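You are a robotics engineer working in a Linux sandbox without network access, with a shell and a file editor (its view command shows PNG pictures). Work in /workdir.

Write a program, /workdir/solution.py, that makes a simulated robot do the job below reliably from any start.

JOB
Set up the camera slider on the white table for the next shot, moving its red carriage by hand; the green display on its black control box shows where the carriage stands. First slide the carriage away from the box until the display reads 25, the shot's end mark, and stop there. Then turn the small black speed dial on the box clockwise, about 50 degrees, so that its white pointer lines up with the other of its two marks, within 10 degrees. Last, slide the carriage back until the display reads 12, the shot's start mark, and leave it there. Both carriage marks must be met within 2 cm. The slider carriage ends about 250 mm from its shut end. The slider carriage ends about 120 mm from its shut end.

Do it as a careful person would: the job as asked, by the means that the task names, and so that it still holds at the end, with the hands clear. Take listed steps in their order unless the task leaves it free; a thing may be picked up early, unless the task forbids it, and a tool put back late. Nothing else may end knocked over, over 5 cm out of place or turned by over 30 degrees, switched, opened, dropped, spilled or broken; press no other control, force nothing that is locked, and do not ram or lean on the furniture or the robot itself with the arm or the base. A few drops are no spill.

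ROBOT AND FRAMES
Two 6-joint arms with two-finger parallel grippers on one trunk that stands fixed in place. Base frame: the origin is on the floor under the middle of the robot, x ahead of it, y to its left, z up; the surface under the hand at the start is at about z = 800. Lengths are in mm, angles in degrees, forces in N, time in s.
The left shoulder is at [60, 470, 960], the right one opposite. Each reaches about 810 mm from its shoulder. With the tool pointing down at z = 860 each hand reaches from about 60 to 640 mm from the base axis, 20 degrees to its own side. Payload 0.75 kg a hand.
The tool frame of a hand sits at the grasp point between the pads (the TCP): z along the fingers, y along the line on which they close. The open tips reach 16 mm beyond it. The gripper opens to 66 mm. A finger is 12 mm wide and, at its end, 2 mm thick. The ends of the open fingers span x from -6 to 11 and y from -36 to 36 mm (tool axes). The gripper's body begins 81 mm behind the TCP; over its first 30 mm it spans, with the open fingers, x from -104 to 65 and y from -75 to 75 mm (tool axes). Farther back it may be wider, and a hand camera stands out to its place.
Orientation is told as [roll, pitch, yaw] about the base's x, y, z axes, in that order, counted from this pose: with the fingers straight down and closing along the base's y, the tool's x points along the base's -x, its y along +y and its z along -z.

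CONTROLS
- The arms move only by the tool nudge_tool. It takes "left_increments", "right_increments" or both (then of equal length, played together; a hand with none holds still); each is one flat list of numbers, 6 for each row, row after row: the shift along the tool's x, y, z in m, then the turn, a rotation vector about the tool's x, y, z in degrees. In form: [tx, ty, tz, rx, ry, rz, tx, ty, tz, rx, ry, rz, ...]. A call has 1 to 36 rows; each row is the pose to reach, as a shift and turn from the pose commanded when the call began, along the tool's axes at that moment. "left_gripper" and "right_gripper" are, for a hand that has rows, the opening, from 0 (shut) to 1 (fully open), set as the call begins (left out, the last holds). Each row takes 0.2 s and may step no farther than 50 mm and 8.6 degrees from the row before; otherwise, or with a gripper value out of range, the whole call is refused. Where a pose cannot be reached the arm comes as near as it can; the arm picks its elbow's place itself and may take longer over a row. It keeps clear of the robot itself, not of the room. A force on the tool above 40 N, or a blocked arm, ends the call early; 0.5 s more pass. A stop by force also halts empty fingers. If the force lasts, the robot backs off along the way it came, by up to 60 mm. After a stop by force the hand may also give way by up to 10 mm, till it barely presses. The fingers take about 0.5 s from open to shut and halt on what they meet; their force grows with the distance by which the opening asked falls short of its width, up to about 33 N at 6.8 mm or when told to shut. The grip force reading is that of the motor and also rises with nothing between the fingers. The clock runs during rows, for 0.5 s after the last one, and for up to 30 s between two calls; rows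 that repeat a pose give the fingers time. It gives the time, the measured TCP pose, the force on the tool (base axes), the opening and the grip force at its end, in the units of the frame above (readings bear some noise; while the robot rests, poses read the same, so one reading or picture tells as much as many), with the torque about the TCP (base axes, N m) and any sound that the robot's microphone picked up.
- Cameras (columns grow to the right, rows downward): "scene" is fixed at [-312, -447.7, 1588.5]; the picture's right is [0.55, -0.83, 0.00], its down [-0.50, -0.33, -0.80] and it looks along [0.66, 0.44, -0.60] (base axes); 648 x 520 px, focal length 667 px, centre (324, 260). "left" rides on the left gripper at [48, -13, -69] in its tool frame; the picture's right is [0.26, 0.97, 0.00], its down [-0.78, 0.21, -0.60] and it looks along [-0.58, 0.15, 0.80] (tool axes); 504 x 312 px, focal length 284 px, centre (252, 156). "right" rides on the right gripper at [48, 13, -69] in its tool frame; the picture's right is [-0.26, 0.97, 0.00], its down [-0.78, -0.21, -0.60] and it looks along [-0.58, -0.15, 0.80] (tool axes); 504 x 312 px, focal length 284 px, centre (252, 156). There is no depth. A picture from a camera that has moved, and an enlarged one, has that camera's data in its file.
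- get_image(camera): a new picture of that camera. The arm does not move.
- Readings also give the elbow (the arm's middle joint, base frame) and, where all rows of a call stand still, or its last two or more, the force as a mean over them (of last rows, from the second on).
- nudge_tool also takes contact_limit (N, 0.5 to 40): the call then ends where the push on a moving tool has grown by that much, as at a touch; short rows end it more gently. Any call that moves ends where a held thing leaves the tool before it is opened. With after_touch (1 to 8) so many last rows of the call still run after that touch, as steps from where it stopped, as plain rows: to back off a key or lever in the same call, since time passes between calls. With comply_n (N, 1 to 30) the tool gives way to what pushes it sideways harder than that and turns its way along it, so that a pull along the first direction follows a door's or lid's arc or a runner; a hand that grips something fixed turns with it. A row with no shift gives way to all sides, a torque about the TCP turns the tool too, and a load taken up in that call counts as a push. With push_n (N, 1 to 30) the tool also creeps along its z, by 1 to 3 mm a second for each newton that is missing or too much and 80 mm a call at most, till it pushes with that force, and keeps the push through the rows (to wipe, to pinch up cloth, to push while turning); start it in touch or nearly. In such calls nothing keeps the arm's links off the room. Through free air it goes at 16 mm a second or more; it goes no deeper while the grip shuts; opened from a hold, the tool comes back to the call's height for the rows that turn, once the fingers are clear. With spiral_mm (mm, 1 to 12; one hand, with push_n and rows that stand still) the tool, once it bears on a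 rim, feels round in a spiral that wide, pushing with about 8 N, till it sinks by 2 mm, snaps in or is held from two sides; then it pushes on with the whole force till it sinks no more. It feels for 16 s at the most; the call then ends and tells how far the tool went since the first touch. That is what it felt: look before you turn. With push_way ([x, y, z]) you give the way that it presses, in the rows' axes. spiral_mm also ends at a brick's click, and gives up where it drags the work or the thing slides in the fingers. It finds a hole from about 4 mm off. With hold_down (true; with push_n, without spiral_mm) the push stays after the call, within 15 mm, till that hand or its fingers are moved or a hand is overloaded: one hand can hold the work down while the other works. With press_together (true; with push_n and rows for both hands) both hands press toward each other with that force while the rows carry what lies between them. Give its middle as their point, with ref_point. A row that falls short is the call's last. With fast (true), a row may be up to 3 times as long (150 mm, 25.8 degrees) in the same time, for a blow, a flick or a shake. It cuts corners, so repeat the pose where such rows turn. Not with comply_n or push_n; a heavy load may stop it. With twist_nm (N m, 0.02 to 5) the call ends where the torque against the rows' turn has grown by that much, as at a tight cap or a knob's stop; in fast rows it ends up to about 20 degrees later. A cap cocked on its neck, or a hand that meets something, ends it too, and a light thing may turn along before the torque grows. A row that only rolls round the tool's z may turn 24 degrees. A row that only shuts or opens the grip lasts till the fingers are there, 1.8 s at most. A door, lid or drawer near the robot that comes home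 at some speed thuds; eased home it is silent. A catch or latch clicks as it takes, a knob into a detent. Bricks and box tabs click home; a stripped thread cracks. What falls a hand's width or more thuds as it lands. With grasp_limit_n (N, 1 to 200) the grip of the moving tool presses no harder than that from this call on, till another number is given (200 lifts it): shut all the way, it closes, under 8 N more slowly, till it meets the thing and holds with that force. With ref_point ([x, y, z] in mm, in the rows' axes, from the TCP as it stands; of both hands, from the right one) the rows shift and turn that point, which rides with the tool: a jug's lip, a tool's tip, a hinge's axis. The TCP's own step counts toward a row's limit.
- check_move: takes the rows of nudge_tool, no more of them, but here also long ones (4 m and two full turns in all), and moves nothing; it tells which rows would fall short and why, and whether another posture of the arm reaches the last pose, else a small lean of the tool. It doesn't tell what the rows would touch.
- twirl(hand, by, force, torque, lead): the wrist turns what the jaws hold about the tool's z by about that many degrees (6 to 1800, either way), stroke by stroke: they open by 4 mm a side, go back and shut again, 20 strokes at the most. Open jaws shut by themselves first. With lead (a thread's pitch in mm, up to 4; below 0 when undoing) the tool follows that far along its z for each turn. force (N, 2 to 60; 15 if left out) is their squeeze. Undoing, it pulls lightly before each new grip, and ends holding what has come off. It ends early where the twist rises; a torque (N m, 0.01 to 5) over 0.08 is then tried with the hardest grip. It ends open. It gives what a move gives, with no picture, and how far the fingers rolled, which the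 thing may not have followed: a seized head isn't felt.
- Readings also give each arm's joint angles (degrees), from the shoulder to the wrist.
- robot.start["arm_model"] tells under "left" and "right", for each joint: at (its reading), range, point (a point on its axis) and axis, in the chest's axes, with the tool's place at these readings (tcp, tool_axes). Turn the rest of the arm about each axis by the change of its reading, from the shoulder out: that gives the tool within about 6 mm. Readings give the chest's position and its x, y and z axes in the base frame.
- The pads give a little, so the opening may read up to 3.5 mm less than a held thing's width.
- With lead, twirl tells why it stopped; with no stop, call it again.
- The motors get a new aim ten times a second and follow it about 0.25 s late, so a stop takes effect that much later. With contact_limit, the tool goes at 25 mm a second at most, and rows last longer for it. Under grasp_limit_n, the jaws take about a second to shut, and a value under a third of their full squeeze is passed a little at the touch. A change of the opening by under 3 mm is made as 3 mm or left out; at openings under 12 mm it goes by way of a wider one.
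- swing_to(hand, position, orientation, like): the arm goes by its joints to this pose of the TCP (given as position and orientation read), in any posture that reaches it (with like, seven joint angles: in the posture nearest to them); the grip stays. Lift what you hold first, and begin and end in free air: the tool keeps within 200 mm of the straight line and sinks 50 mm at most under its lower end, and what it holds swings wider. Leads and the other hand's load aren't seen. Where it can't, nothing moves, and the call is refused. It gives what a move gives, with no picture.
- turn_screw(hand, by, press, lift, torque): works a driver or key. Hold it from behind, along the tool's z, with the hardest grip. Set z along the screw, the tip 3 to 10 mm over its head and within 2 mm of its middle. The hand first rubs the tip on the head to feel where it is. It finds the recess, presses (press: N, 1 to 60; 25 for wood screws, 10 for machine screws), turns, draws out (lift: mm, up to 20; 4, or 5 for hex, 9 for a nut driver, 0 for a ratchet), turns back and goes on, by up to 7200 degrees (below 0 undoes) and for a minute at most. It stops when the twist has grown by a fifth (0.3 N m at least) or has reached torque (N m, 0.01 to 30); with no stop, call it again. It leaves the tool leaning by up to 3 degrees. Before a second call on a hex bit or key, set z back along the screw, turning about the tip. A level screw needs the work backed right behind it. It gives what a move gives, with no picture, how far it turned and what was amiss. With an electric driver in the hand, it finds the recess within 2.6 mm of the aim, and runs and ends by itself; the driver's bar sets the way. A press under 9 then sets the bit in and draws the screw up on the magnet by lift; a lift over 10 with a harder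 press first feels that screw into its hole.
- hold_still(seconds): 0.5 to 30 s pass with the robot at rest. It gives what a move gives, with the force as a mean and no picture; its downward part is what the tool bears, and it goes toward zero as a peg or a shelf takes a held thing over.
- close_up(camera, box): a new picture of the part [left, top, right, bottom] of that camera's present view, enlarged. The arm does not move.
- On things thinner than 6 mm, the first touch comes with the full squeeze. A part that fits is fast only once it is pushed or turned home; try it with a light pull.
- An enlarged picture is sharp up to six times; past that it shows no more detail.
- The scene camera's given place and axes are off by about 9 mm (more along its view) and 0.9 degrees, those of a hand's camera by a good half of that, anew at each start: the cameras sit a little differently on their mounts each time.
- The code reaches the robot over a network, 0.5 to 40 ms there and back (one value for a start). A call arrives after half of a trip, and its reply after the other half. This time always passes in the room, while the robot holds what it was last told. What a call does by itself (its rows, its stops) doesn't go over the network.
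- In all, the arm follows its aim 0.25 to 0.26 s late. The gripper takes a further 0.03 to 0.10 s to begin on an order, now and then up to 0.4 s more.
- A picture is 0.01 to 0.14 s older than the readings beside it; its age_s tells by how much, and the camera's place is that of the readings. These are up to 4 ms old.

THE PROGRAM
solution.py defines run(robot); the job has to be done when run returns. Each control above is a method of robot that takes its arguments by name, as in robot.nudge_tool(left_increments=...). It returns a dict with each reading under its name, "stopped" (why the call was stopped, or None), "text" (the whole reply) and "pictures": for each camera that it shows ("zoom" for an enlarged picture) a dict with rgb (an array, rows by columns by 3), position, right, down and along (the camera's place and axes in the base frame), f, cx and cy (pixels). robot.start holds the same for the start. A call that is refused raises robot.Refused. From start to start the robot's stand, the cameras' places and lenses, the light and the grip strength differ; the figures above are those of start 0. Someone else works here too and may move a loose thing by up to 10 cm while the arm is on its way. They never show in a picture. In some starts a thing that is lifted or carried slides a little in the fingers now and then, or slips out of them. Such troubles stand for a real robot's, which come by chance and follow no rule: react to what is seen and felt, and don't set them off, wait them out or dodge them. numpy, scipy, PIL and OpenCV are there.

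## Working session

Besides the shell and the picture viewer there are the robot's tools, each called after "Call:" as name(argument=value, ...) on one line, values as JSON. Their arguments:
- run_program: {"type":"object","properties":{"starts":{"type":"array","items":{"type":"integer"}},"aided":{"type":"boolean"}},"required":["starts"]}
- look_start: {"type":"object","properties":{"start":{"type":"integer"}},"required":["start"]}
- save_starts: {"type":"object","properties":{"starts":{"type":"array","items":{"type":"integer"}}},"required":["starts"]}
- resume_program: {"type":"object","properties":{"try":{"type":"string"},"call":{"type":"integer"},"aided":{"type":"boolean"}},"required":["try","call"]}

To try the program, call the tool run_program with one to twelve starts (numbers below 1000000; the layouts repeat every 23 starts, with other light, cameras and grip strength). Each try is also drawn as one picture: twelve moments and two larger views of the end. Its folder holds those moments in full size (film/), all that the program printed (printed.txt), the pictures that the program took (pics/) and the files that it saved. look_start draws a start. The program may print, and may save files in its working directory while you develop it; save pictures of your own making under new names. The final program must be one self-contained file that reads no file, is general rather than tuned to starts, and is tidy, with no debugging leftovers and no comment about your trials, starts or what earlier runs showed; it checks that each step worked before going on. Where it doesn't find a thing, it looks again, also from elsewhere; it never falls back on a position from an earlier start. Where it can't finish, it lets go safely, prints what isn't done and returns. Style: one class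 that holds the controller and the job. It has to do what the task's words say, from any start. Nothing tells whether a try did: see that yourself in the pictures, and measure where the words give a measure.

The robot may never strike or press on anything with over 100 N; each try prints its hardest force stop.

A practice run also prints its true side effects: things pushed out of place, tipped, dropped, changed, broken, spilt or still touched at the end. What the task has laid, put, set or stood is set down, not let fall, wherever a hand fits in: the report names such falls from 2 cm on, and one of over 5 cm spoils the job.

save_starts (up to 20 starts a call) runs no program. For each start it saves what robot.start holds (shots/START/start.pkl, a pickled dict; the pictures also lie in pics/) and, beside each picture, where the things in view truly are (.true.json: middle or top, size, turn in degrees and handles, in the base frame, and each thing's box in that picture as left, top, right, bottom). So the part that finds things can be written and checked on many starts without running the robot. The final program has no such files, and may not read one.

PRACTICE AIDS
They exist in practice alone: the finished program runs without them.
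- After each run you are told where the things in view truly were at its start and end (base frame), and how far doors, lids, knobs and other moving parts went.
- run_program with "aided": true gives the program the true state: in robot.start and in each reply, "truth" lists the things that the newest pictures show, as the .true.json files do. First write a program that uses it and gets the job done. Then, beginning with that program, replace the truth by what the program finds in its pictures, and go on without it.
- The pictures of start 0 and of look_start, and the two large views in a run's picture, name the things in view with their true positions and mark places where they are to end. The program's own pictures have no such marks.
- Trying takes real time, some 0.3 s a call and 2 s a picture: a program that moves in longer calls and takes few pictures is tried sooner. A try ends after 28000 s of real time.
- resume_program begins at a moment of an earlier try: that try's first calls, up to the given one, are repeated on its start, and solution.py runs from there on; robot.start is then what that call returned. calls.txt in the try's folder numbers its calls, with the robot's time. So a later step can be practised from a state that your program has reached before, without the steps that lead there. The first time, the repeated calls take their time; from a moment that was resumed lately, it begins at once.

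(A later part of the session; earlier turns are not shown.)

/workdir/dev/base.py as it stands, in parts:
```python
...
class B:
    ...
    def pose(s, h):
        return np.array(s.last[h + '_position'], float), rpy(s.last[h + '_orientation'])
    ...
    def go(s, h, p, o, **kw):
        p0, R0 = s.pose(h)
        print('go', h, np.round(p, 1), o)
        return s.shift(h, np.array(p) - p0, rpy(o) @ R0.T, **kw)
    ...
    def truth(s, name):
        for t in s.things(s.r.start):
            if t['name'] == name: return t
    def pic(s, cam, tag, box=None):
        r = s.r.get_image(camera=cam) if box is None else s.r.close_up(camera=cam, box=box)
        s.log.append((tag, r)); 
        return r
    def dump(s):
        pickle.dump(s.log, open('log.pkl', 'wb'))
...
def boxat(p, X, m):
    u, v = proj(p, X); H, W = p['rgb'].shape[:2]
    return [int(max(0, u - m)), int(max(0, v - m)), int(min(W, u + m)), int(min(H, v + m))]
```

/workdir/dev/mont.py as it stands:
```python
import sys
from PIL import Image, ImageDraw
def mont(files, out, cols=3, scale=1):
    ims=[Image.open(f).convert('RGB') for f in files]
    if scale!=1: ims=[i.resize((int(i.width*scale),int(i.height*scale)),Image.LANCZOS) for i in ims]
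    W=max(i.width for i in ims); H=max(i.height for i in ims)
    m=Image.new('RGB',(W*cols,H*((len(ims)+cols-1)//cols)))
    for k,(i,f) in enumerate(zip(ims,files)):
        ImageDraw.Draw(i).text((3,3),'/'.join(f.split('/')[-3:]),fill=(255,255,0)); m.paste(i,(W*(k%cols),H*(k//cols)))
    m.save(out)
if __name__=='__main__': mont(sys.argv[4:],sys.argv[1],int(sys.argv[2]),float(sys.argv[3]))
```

View /workdir/a.png

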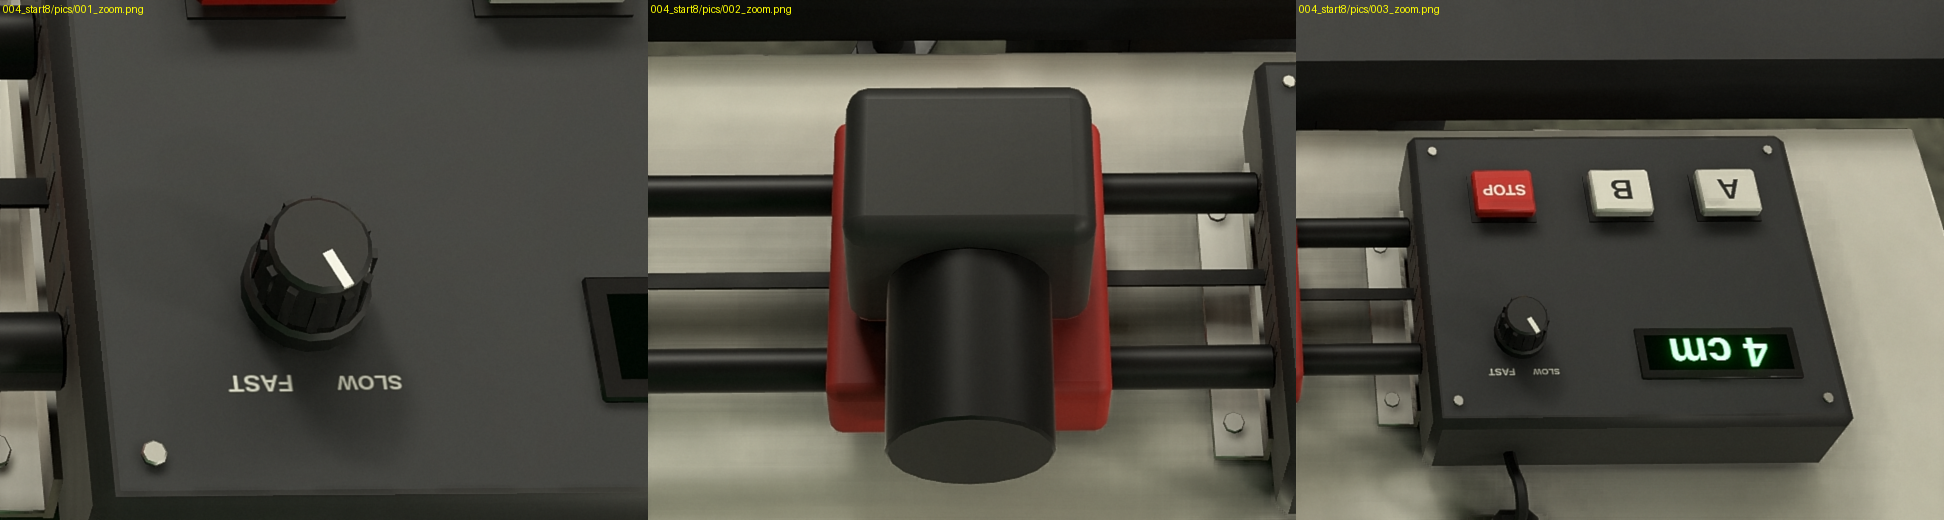

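View /workdir/b.png

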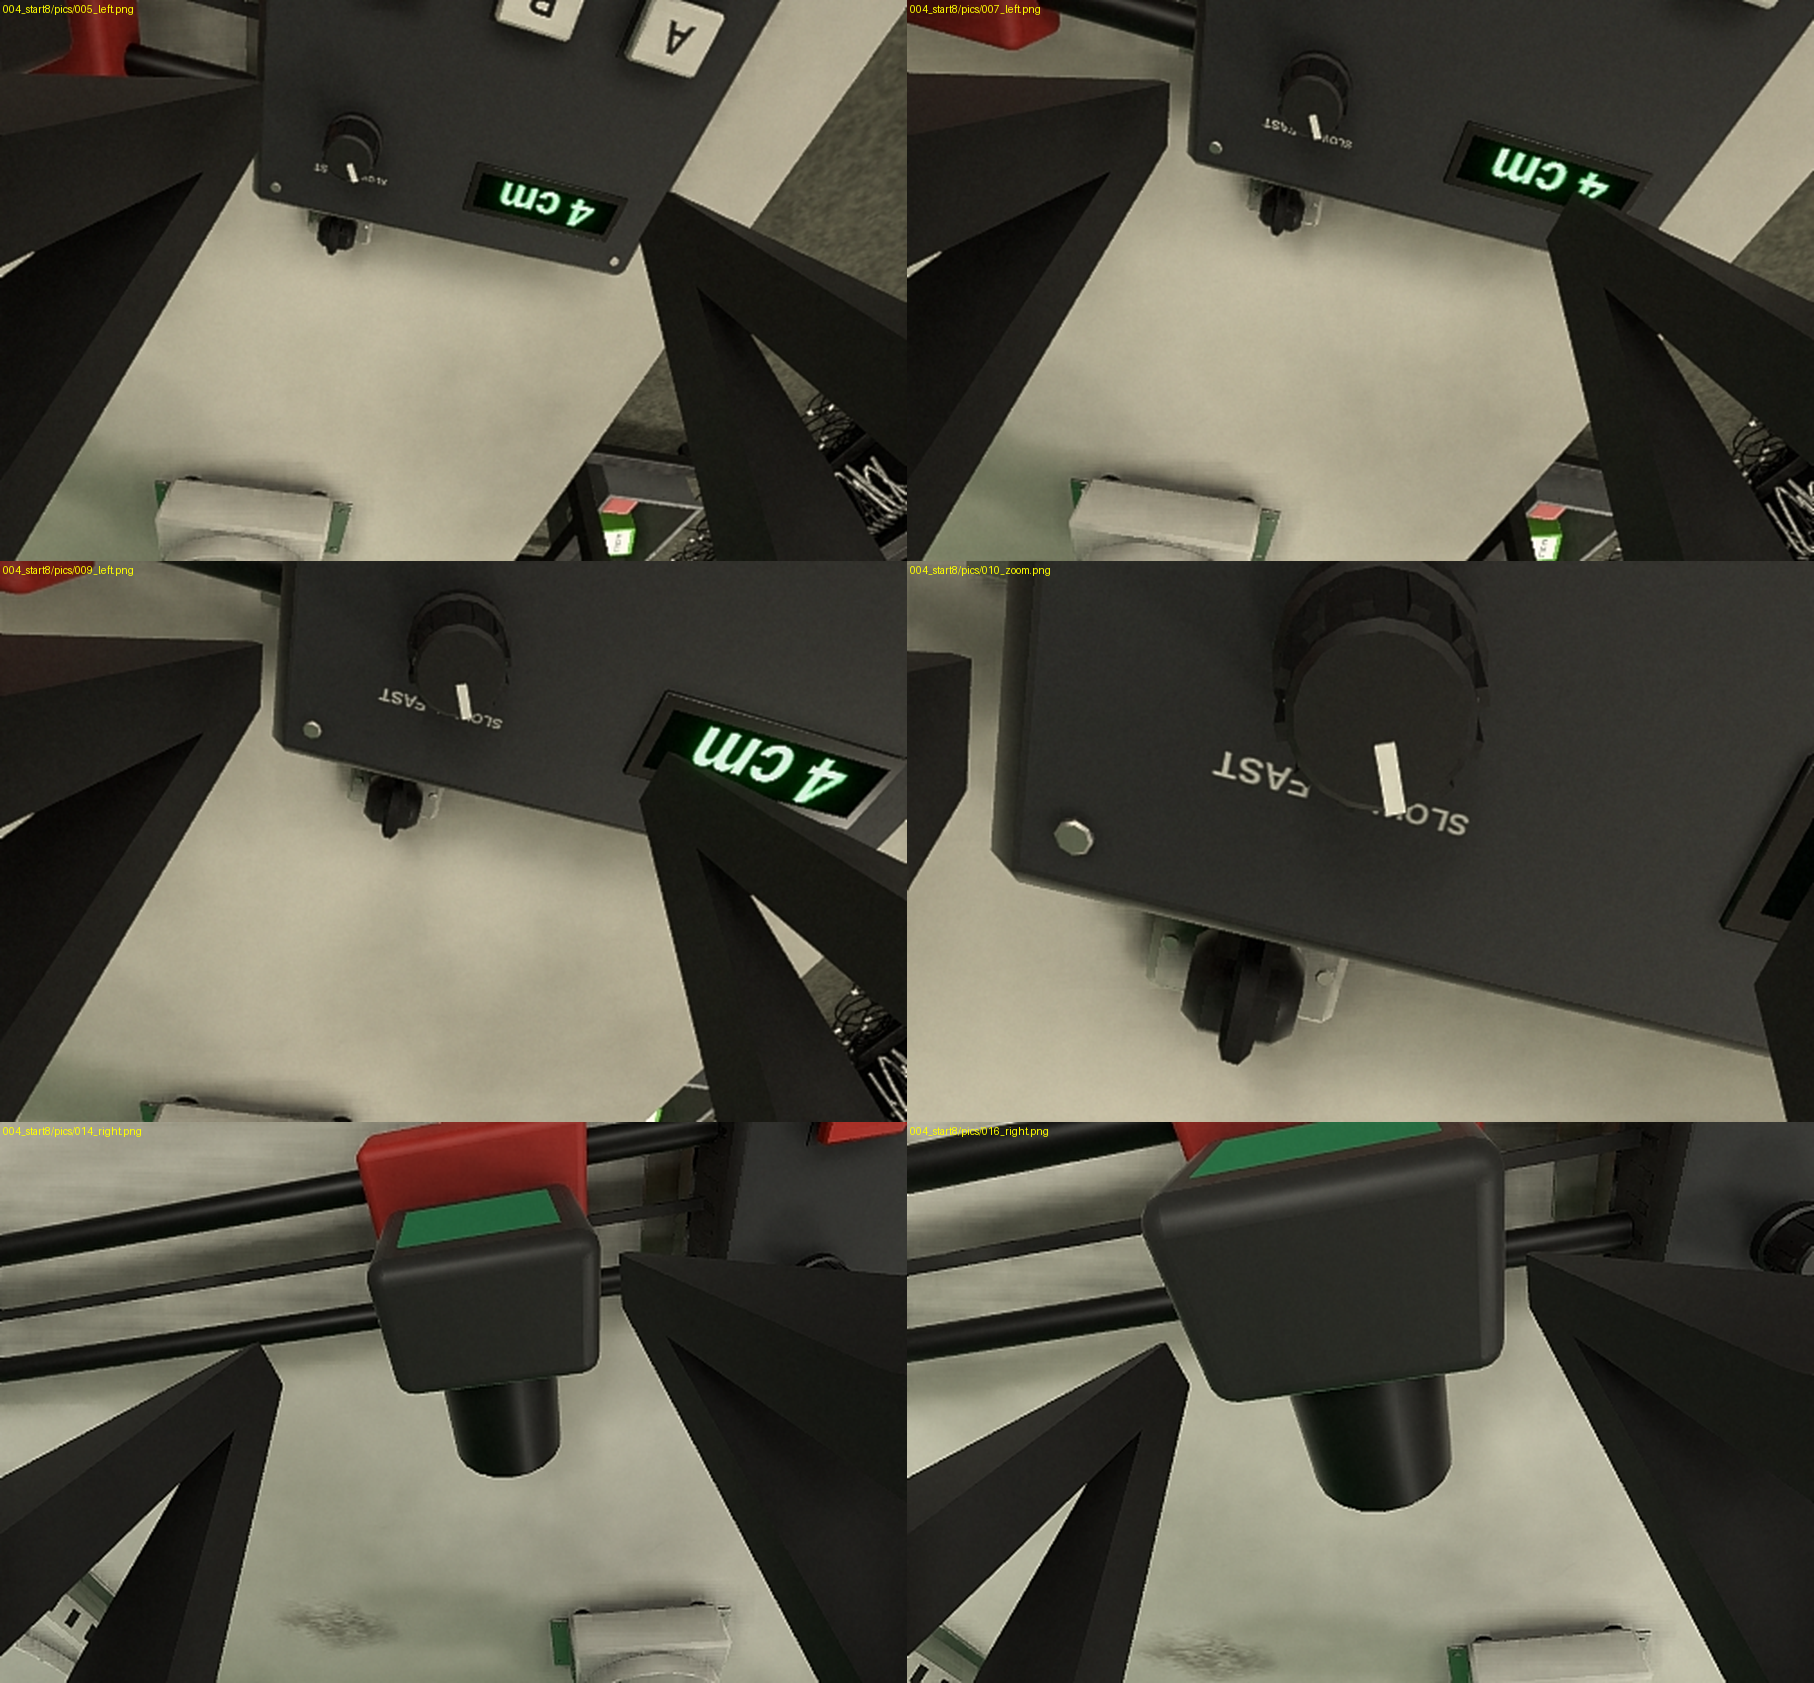

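```bash
cd /workdir; cat dev/base.py > solution.py; cat >> solution.py <<'EOF'
def run(robot):
    b = B(robot)
    sc = robot.start['pictures']['scene']
    d = np.array(b.truth('camera slider speed dial')['centre']); c = np.array(b.truth('slider carriage')['centre'])
    def z(X, r, tag):
        m = r * sc['f'] / np.linalg.norm(X - sc['position'])
        b.pic('scene', tag, boxat(sc, X, m))
    b.go('left', [300, 400, 1120], [0, 0, 0])
    b.go('right', [330, -400, 1120], [0, 0, 0])
    z(d + [-35, 55, -10], 130, 'box')
    z(c + [-5, 0, -5], 90, 'car')
    z(d, 50, 'dial')
    b.go('right', c + [0, -130, 90], [0, 0, 0], grip=0)
    b.r.hold_still(seconds=0.6)
    z(b.pose('right')[0] + [0, 0, 50], 110, 'hand')
    b.pic('right', 'shut')
    b.dump()
EOF
```

```text
(no output)
```

Call:
run_program(starts=[0,2,10,13,21,34], aided=true)

```text
start 0: the program ran to its end; ended at 6 s after 9 calls; force stops 0; side effects: none; picture: runs/005_start0/film.png
truly, at the start (base frame, mm): slider carriage middle [329.0, -160.0, 870.0], slid to 40.0 (shut 0.0, open 600.0); camera slider speed dial middle [355.0, -5.0, 871.0], turned to 0.0 degrees (shut 0.0, open 50.0); camera slider stop key middle [280.0, -5.0, 867.0], slid to -0.0 (shut 0.0, open 3.0)
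truly, at the end (base frame, mm): slider carriage middle [329.0, -160.0, 870.0], slid to 40.0 (shut 0.0, open 600.0); camera slider speed dial middle [355.0, -5.0, 871.0], turned to 0.0 degrees (shut 0.0, open 50.0); camera slider stop key middle [280.0, -5.0, 867.0], slid to -0.0 (shut 0.0, open 3.0); camera slider far end key middle [280.0, 55.0, 867.0], slid to -0.0 (shut 0.0, open 3.0); camera slider start end key middle [280.0, 110.0, 867.0], slid to -0.0 (shut 0.0, open 3.0)
truly, parts that move: slider carriage slides from 0 (shut) to 600 (open) mm: 40 at the start, 40 to 40 on the way, 40 at the end; camera slider speed dial turns from 0 (shut) to 50 (open) degrees: 0 at the start, 0 to 0 on the way, 0 at the end; camera slider stop key slides from 0 (shut) to 3 (open) mm: -0 at the start, -0 to -0 on the way, -0 at the end; camera slider start end key slides from 0 (shut) to 3 (open) mm: -0 at the start, -0 to -0 on the way, -0 at the end; camera slider far end key slides from 0 (shut) to 3 (open) mm: -0 at the start, -0 to -0 on the way, -0 at the end; product turntable speed dial turns from 0 (shut) to 100 (open) degrees: 0 at the start, 0 to 0 on the way, 0 at the end
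go left [ 300  400 1120] [0, 0, 0]
   t 1.1 left [299.2, 401.9, 1124.5] [0.1, -0.4, 0.0] F [3.2, -0.3, 7.1] M [0.05, 0.35, -0.03] w 66.0 0.1 stop None [] [('carriage', 40.0), ('eed dial', 0.0), (' end key', -0.0), ('stop key', -0.0), (' end key', -0.0)]
go right [ 330 -400 1120] [0, 0, 0]
   t 2.5 right [331.8, -397.5, 1118.6] [-0.3, 0.9, 0.1] F [10.7, 4.3, 9.6] M [-0.2, 0.34, -0.03] w 66.0 0.1 stop None [] [('carriage', 40.0), ('eed dial', 0.0), (' end key', -0.0), ('eed dial', 0.0), (' end key', -0.0)]
go right [ 329. -290.  960.] [0, 0, 0]
   t 4.5 right [331.2, -293.0, 968.4] [0.8, -1.3, -0.1] F [2.9, -0.7, 6.5] M [-0.12, 0.32, -0.01] w 0.0 23.3 stop None [] [('carriage', 40.0), ('eed dial', 0.0), ('stop key', -0.0), (' end key', -0.0), (' end key', -0.0), ('eed dial', 0.0)]

start 2: the program ran to its end; ended at 8 s after 9 calls; force stops 0; side effects: none; picture: runs/005_start2/film.png
truly, at the start (base frame, mm): slider carriage middle [329.0, -110.0, 870.0], slid to 40.0 (shut 0.0, open 600.0); camera slider speed dial middle [355.0, 45.0, 871.0], turned to 0.0 degrees (shut 0.0, open 50.0); camera slider stop key middle [280.0, 45.0, 867.0], slid to -0.0 (shut 0.0, open 3.0); camera slider far end key middle [280.0, 105.0, 867.0], slid to -0.0 (shut 0.0, open 3.0); camera slider start end key middle [280.0, 160.0, 867.0], slid to -0.0 (shut 0.0, open 3.0)
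truly, at the end (base frame, mm): slider carriage middle [329.0, -110.0, 870.0], slid to 40.0 (shut 0.0, open 600.0); camera slider speed dial middle [355.0, 45.0, 871.0], turned to 0.0 degrees (shut 0.0, open 50.0); camera slider stop key middle [280.0, 45.0, 867.0], slid to -0.0 (shut 0.0, open 3.0); camera slider start end key middle [280.0, 160.0, 867.0], slid to -0.0 (shut 0.0, open 3.0); camera slider far end key middle [280.0, 105.0, 867.0], slid to -0.0 (shut 0.0, open 3.0)
truly, parts that move: slider carriage slides from 0 (shut) to 600 (open) mm: 40 at the start, 40 to 40 on the way, 40 at the end; camera slider speed dial turns from 0 (shut) to 50 (open) degrees: 0 at the start, 0 to 0 on the way, 0 at the end; camera slider stop key slides from 0 (shut) to 3 (open) mm: -0 at the start, -0 to -0 on the way, -0 at the end; camera slider far end key slides from 0 (shut) to 3 (open) mm: -0 at the start, -0 to -0 on the way, -0 at the end; camera slider start end key slides from 0 (shut) to 3 (open) mm: -0 at the start, -0 to -0 on the way, -0 at the end
go left [ 300  400 1120] [0, 0, 0]
   t 3.1 left [303.0, 399.7, 1117.0] [-0.7, 0.2, 0.0] F [11.2, -4.0, 6.5] M [-0.01, -0.36, 0.03] w 65.9 0.0 stop None [] [('carriage', 40.0), ('eed dial', 0.0), (' end key', -0.0), (' end key', -0.0), ('stop key', -0.0)]
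go right [ 330 -400 1120] [0, 0, 0]
   t 5.1 right [332.6, -399.6, 1115.9] [-0.1, 1.3, 0.2] F [13.6, 4.3, 9.9] M [-0.16, 0.35, -0.05] w 65.9 0.0 stop None [] [('carriage', 40.0), ('eed dial', 0.0), (' end key', -0.0), (' end key', -0.0), ('stop key', -0.0)]
go right [ 329. -240.  960.] [0, 0, 0]
   t 7.3 right [331.1, -240.5, 970.2] [0.5, -1.7, -0.3] F [0.5, -0.2, 7.0] M [-0.18, 0.29, 0.07] w 0.0 26.0 stop None [] [('carriage', 40.0), ('eed dial', 0.0), ('stop key', -0.0), (' end key', -0.0), (' end key', -0.0)]

start 10: the program ran to its end; ended at 8 s after 9 calls; force stops 0; side effects: none; picture: runs/005_start10/film.png
truly, at the start (base frame, mm): slider carriage middle [329.0, -60.0, 870.0], slid to 40.0 (shut 0.0, open 600.0); camera slider speed dial middle [355.0, 95.0, 871.0], turned to 0.0 degrees (shut 0.0, open 50.0); camera slider stop key middle [280.0, 95.0, 867.0], slid to -0.0 (shut 0.0, open 3.0); camera slider far end key middle [280.0, 155.0, 867.0], slid to -0.0 (shut 0.0, open 3.0); camera slider start end key middle [280.0, 210.0, 867.0], slid to -0.0 (shut 0.0, open 3.0)
truly, at the end (base frame, mm): slider carriage middle [329.0, -60.0, 870.0], slid to 40.0 (shut 0.0, open 600.0); camera slider speed dial middle [355.0, 95.0, 871.0], turned to 0.0 degrees (shut 0.0, open 50.0); camera slider start end key middle [280.0, 210.0, 867.0], slid to -0.0 (shut 0.0, open 3.0); camera slider stop key middle [280.0, 95.0, 867.0], slid to -0.0 (shut 0.0, open 3.0); camera slider far end key middle [280.0, 155.0, 867.0], slid to -0.0 (shut 0.0, open 3.0); product turntable speed dial middle [465.0, -585.0, 861.0], turned to 0.0 degrees (shut 0.0, open 100.0)
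truly, parts that move: slider carriage slides from 0 (shut) to 600 (open) mm: 40 at the start, 40 to 40 on the way, 40 at the end; camera slider speed dial turns from 0 (shut) to 50 (open) degrees: 0 at the start, 0 to 0 on the way, 0 at the end; camera slider stop key slides from 0 (shut) to 3 (open) mm: -0 at the start, -0 to -0 on the way, -0 at the end; camera slider far end key slides from 0 (shut) to 3 (open) mm: -0 at the start, -0 to -0 on the way, -0 at the end; camera slider start end key slides from 0 (shut) to 3 (open) mm: -0 at the start, -0 to -0 on the way, -0 at the end; product turntable speed dial turns from 0 (shut) to 100 (open) degrees: 0 at the start, 0 to 0 on the way, 0 at the end
go left [ 300  400 1120] [0, 0, 0]
   t 2.7 left [301.6, 398.0, 1117.0] [-0.6, 0.4, 0.0] F [10.7, -4.1, 8.2] M [-0.01, -0.38, 0.07] w 65.9 0.1 stop None [] [('carriage', 40.0), ('eed dial', 0.0), (' end key', -0.0), (' end key', -0.0), ('stop key', -0.0)]
go right [ 330 -400 1120] [0, 0, 0]
   t 4.9 right [333.9, -399.0, 1115.9] [0.3, 0.5, 0.0] F [11.6, 3.1, 5.5] M [-0.01, -0.37, -0.08] w 65.9 0.1 stop None [] [('carriage', 40.0), ('eed dial', 0.0), (' end key', -0.0), ('eed dial', 0.0), (' end key', -0.0), ('stop key', -0.0)]
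go right [ 329. -190.  960.] [0, 0, 0]
   t 7.3 right [323.2, -195.4, 965.7] [-0.1, 0.0, -0.1] F [-8.9, -8.9, -1.1] M [-0.24, 0.33, 0.0] w 0.0 18.9 stop None [] [('carriage', 40.0), ('eed dial', 0.0), (' end key', -0.0), ('stop key', -0.0), (' end key', -0.0), ('eed dial', 0.0)]

start 13: the program ran to its end; ended at 9 s after 9 calls; force stops 0; side effects: none; picture: runs/005_start13/film.png
truly, at the start (base frame, mm): slider carriage middle [329.0, -60.0, 870.0], slid to 40.0 (shut 0.0, open 600.0); camera slider speed dial middle [355.0, 95.0, 871.0], turned to 0.0 degrees (shut 0.0, open 50.0); camera slider stop key middle [280.0, 95.0, 867.0], slid to -0.0 (shut 0.0, open 3.0); camera slider far end key middle [280.0, 155.0, 867.0], slid to -0.0 (shut 0.0, open 3.0); camera slider start end key middle [280.0, 210.0, 867.0], slid to -0.0 (shut 0.0, open 3.0)
truly, at the end (base frame, mm): slider carriage middle [329.0, -60.0, 870.0], slid to 40.0 (shut 0.0, open 600.0); camera slider speed dial middle [355.0, 95.0, 871.0], turned to 0.0 degrees (shut 0.0, open 50.0); camera slider stop key middle [280.0, 95.0, 867.0], slid to -0.0 (shut 0.0, open 3.0); camera slider start end key middle [280.0, 210.0, 867.0], slid to -0.0 (shut 0.0, open 3.0); camera slider far end key middle [280.0, 155.0, 867.0], slid to -0.0 (shut 0.0, open 3.0)
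truly, parts that move: slider carriage slides from 0 (shut) to 600 (open) mm: 40 at the start, 40 to 40 on the way, 40 at the end; camera slider speed dial turns from 0 (shut) to 50 (open) degrees: 0 at the start, 0 to 0 on the way, 0 at the end; camera slider stop key slides from 0 (shut) to 3 (open) mm: -0 at the start, -0 to -0 on the way, -0 at the end; camera slider far end key slides from 0 (shut) to 3 (open) mm: -0 at the start, -0 to -0 on the way, -0 at the end; camera slider start end key slides from 0 (shut) to 3 (open) mm: -0 at the start, -0 to -0 on the way, -0 at the end
go left [ 300  400 1120] [0, 0, 0]
   t 2.9 left [302.5, 400.4, 1115.9] [-0.4, 0.5, 0.1] F [13.2, -4.1, 7.0] M [-0.07, -0.41, 0.07] w 65.9 0.1 stop None [] [('carriage', 40.0), ('eed dial', 0.0), (' end key', -0.0), (' end key', -0.0), ('stop key', -0.0)]
go right [ 330 -400 1120] [0, 0, 0]
   t 5.0 right [331.3, -397.8, 1116.3] [0.4, 0.6, 0.0] F [12.0, 3.6, 5.6] M [0.01, -0.3, -0.04] w 65.9 0.1 stop None [] [('carriage', 40.0), ('eed dial', 0.0), (' end key', -0.0), (' end key', -0.0), ('stop key', -0.0)]
go right [ 329. -190.  960.] [0, 0, 0]
   t 7.4 right [327.7, -196.3, 964.2] [-0.3, -0.3, 0.1] F [-8.3, -10.3, -2.7] M [-0.16, 0.26, 0.0] w 0.0 24.0 stop None [] [('carriage', 40.0), ('eed dial', 0.0), ('stop key', -0.0), (' end key', -0.0), (' end key', -0.0)]

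start 21: the program ran to its end; ended at 6 s after 9 calls; force stops 0; side effects: none; picture: runs/005_start21/film.png
truly, at the start (base frame, mm): slider carriage middle [329.0, -110.0, 870.0], slid to 40.0 (shut 0.0, open 600.0); camera slider speed dial middle [355.0, 45.0, 871.0], turned to 0.0 degrees (shut 0.0, open 50.0); camera slider stop key middle [280.0, 45.0, 867.0], slid to -0.0 (shut 0.0, open 3.0); camera slider start end key middle [280.0, 160.0, 867.0], slid to -0.0 (shut 0.0, open 3.0); camera slider far end key middle [280.0, 105.0, 867.0], slid to -0.0 (shut 0.0, open 3.0)
truly, at the end (base frame, mm): slider carriage middle [329.0, -110.0, 870.0], slid to 40.0 (shut 0.0, open 600.0); camera slider speed dial middle [355.0, 45.0, 871.0], turned to 0.0 degrees (shut 0.0, open 50.0); camera slider stop key middle [280.0, 45.0, 867.0], slid to -0.0 (shut 0.0, open 3.0); camera slider start end key middle [280.0, 160.0, 867.0], slid to -0.0 (shut 0.0, open 3.0); camera slider far end key middle [280.0, 105.0, 867.0], slid to -0.0 (shut 0.0, open 3.0)
truly, parts that move: slider carriage slides from 0 (shut) to 600 (open) mm: 40 at the start, 40 to 40 on the way, 40 at the end; camera slider speed dial turns from 0 (shut) to 50 (open) degrees: 0 at the start, 0 to 0 on the way, 0 at the end; camera slider stop key slides from 0 (shut) to 3 (open) mm: -0 at the start, -0 to -0 on the way, -0 at the end; camera slider start end key slides from 0 (shut) to 3 (open) mm: -0 at the start, -0 to -0 on the way, -0 at the end; camera slider far end key slides from 0 (shut) to 3 (open) mm: -0 at the start, -0 to -0 on the way, -0 at the end; product turntable speed dial turns from 0 (shut) to 100 (open) degrees: 0 at the start, 0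 to 0 on the way, 0 at the end
go left [ 300  400 1120] [0, 0, 0]
   t 1.5 left [301.2, 399.8, 1118.9] [0.2, -0.1, -0.2] F [10.5, -2.6, 6.2] M [-0.22, -0.35, -0.05] w 66.0 0.0 stop None [] [('carriage', 40.0), ('eed dial', 0.0), (' end key', -0.0), ('stop key', -0.0), (' end key', -0.0)]
go right [ 330 -400 1120] [0, 0, 0]
   t 3.0 right [336.0, -401.0, 1116.8] [0.0, 0.6, 0.0] F [13.6, 4.4, 7.7] M [0.05, -0.46, -0.07] w 66.0 0.1 stop None [] [('carriage', 40.0), ('eed dial', 0.0), (' end key', -0.0), ('eed dial', 0.0), (' end key', -0.0), ('stop key', -0.0)]
go right [ 329. -240.  960.] [0, 0, 0]
   t 5.2 right [325.8, -239.7, 969.9] [0.8, -1.0, -0.1] F [2.1, 0.5, 6.8] M [-0.17, 0.38, 0.05] w 0.0 20.5 stop None [] [('carriage', 40.0), ('eed dial', 0.0), ('stop key', -0.0), (' end key', -0.0), (' end key', -0.0), ('eed dial', 0.0)]

start 34: the program ran to its end; ended at 7 s after 9 calls; force stops 0; side effects: none; picture: runs/005_start34/film.png
truly, at the start (base frame, mm): slider carriage middle [329.0, -110.0, 870.0], slid to 40.0 (shut 0.0, open 600.0); camera slider speed dial middle [355.0, 45.0, 871.0], turned to 0.0 degrees (shut 0.0, open 50.0); camera slider stop key middle [280.0, 45.0, 867.0], slid to -0.0 (shut 0.0, open 3.0); camera slider start end key middle [280.0, 160.0, 867.0], slid to -0.0 (shut 0.0, open 3.0); camera slider far end key middle [280.0, 105.0, 867.0], slid to -0.0 (shut 0.0, open 3.0)
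truly, at the end (base frame, mm): slider carriage middle [329.0, -110.0, 870.0], slid to 40.0 (shut 0.0, open 600.0); camera slider speed dial middle [355.0, 45.0, 871.0], turned to 0.0 degrees (shut 0.0, open 50.0); camera slider stop key middle [280.0, 45.0, 867.0], slid to -0.0 (shut 0.0, open 3.0); camera slider start end key middle [280.0, 160.0, 867.0], slid to -0.0 (shut 0.0, open 3.0); camera slider far end key middle [280.0, 105.0, 867.0], slid to -0.0 (shut 0.0, open 3.0)
truly, parts that move: slider carriage slides from 0 (shut) to 600 (open) mm: 40 at the start, 40 to 40 on the way, 40 at the end; camera slider speed dial turns from 0 (shut) to 50 (open) degrees: 0 at the start, 0 to 0 on the way, 0 at the end; camera slider stop key slides from 0 (shut) to 3 (open) mm: -0 at the start, -0 to -0 on the way, -0 at the end; camera slider start end key slides from 0 (shut) to 3 (open) mm: -0 at the start, -0 to -0 on the way, -0 at the end; camera slider far end key slides from 0 (shut) to 3 (open) mm: -0 at the start, -0 to -0 on the way, -0 at the end; product turntable speed dial turns from 0 (shut) to 100 (open) degrees: 0 at the start, 0 to 0 on the way, 0 at the end
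go left [ 300  400 1120] [0, 0, 0]
   t 1.5 left [303.7, 399.9, 1117.8] [0.2, 0.3, -0.2] F [13.3, -3.5, 7.0] M [-0.22, -0.35, -0.06] w 65.9 0.0 stop None [] [('carriage', 40.0), ('eed dial', 0.0), (' end key', -0.0), ('stop key', -0.0), (' end key', -0.0)]
go right [ 330 -400 1120] [0, 0, 0]
   t 3.2 right [333.8, -398.8, 1118.1] [0.1, 0.4, 0.0] F [12.7, 2.6, 7.9] M [-0.02, -0.31, -0.05] w 65.9 0.1 stop None [] [('carriage', 40.0), ('eed dial', 0.0), (' end key', -0.0), ('eed dial', 0.0), (' end key', -0.0), ('stop key', -0.0)]
go right [ 329. -240.  960.] [0, 0, 0]
   t 5.4 right [327.3, -242.7, 966.7] [0.5, -0.7, -0.1] F [0.6, -0.2, 5.5] M [-0.11, 0.22, 0.0] w 0.0 17.6 stop None [] [('carriage', 40.0), ('eed dial', 0.0), ('stop key', -0.0), (' end key', -0.0), (' end key', -0.0), ('eed dial', 0.0)]
```

```bash
cd /workdir; ls runs/005_start0/pics; python3 dev/mont.py a.png 3 1 runs/005_start*/pics/004_zoom.png;  python3 dev/mont.py b.png 3 1 runs/005_start*/pics/008_zoom.png; python3 dev/mont.py c.png 3 1 runs/005_start*/pics/003_zoom.png
```

```text
000_left.json
000_left.png
000_right.json
000_right.png
000_scene.json
000_scene.png
003_zoom.json
003_zoom.png
004_zoom.json
004_zoom.png
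005_zoom.json
005_zoom.png
009_zoom.json
009_zoom.png
010_right.json
010_right.pngTraceback (most recent call last):
  File "/workdir/dev/mont.py", line 11, in <module>
    if __name__=='__main__': mont(sys.argv[4:],sys.argv[1],int(sys.argv[2]),float(sys.argv[3]))
                             ~~~~^^^^^^^^^^^^^^^^^^^^^^^^^^^^^^^^^^^^^^^^^^^^^^^^^^^^^^^^^^^^^^
  File "/workdir/dev/mont.py", line 4, in mont
    ims=[Image.open(f).convert('RGB') for f in files]
         ~~~~~~~~~~^^^
    fp = builtins.open(filename, "rb")
FileNotFoundError: [Errno 2] No such file or directory: 'runs/005_start*/pics/008_zoom.png'
```

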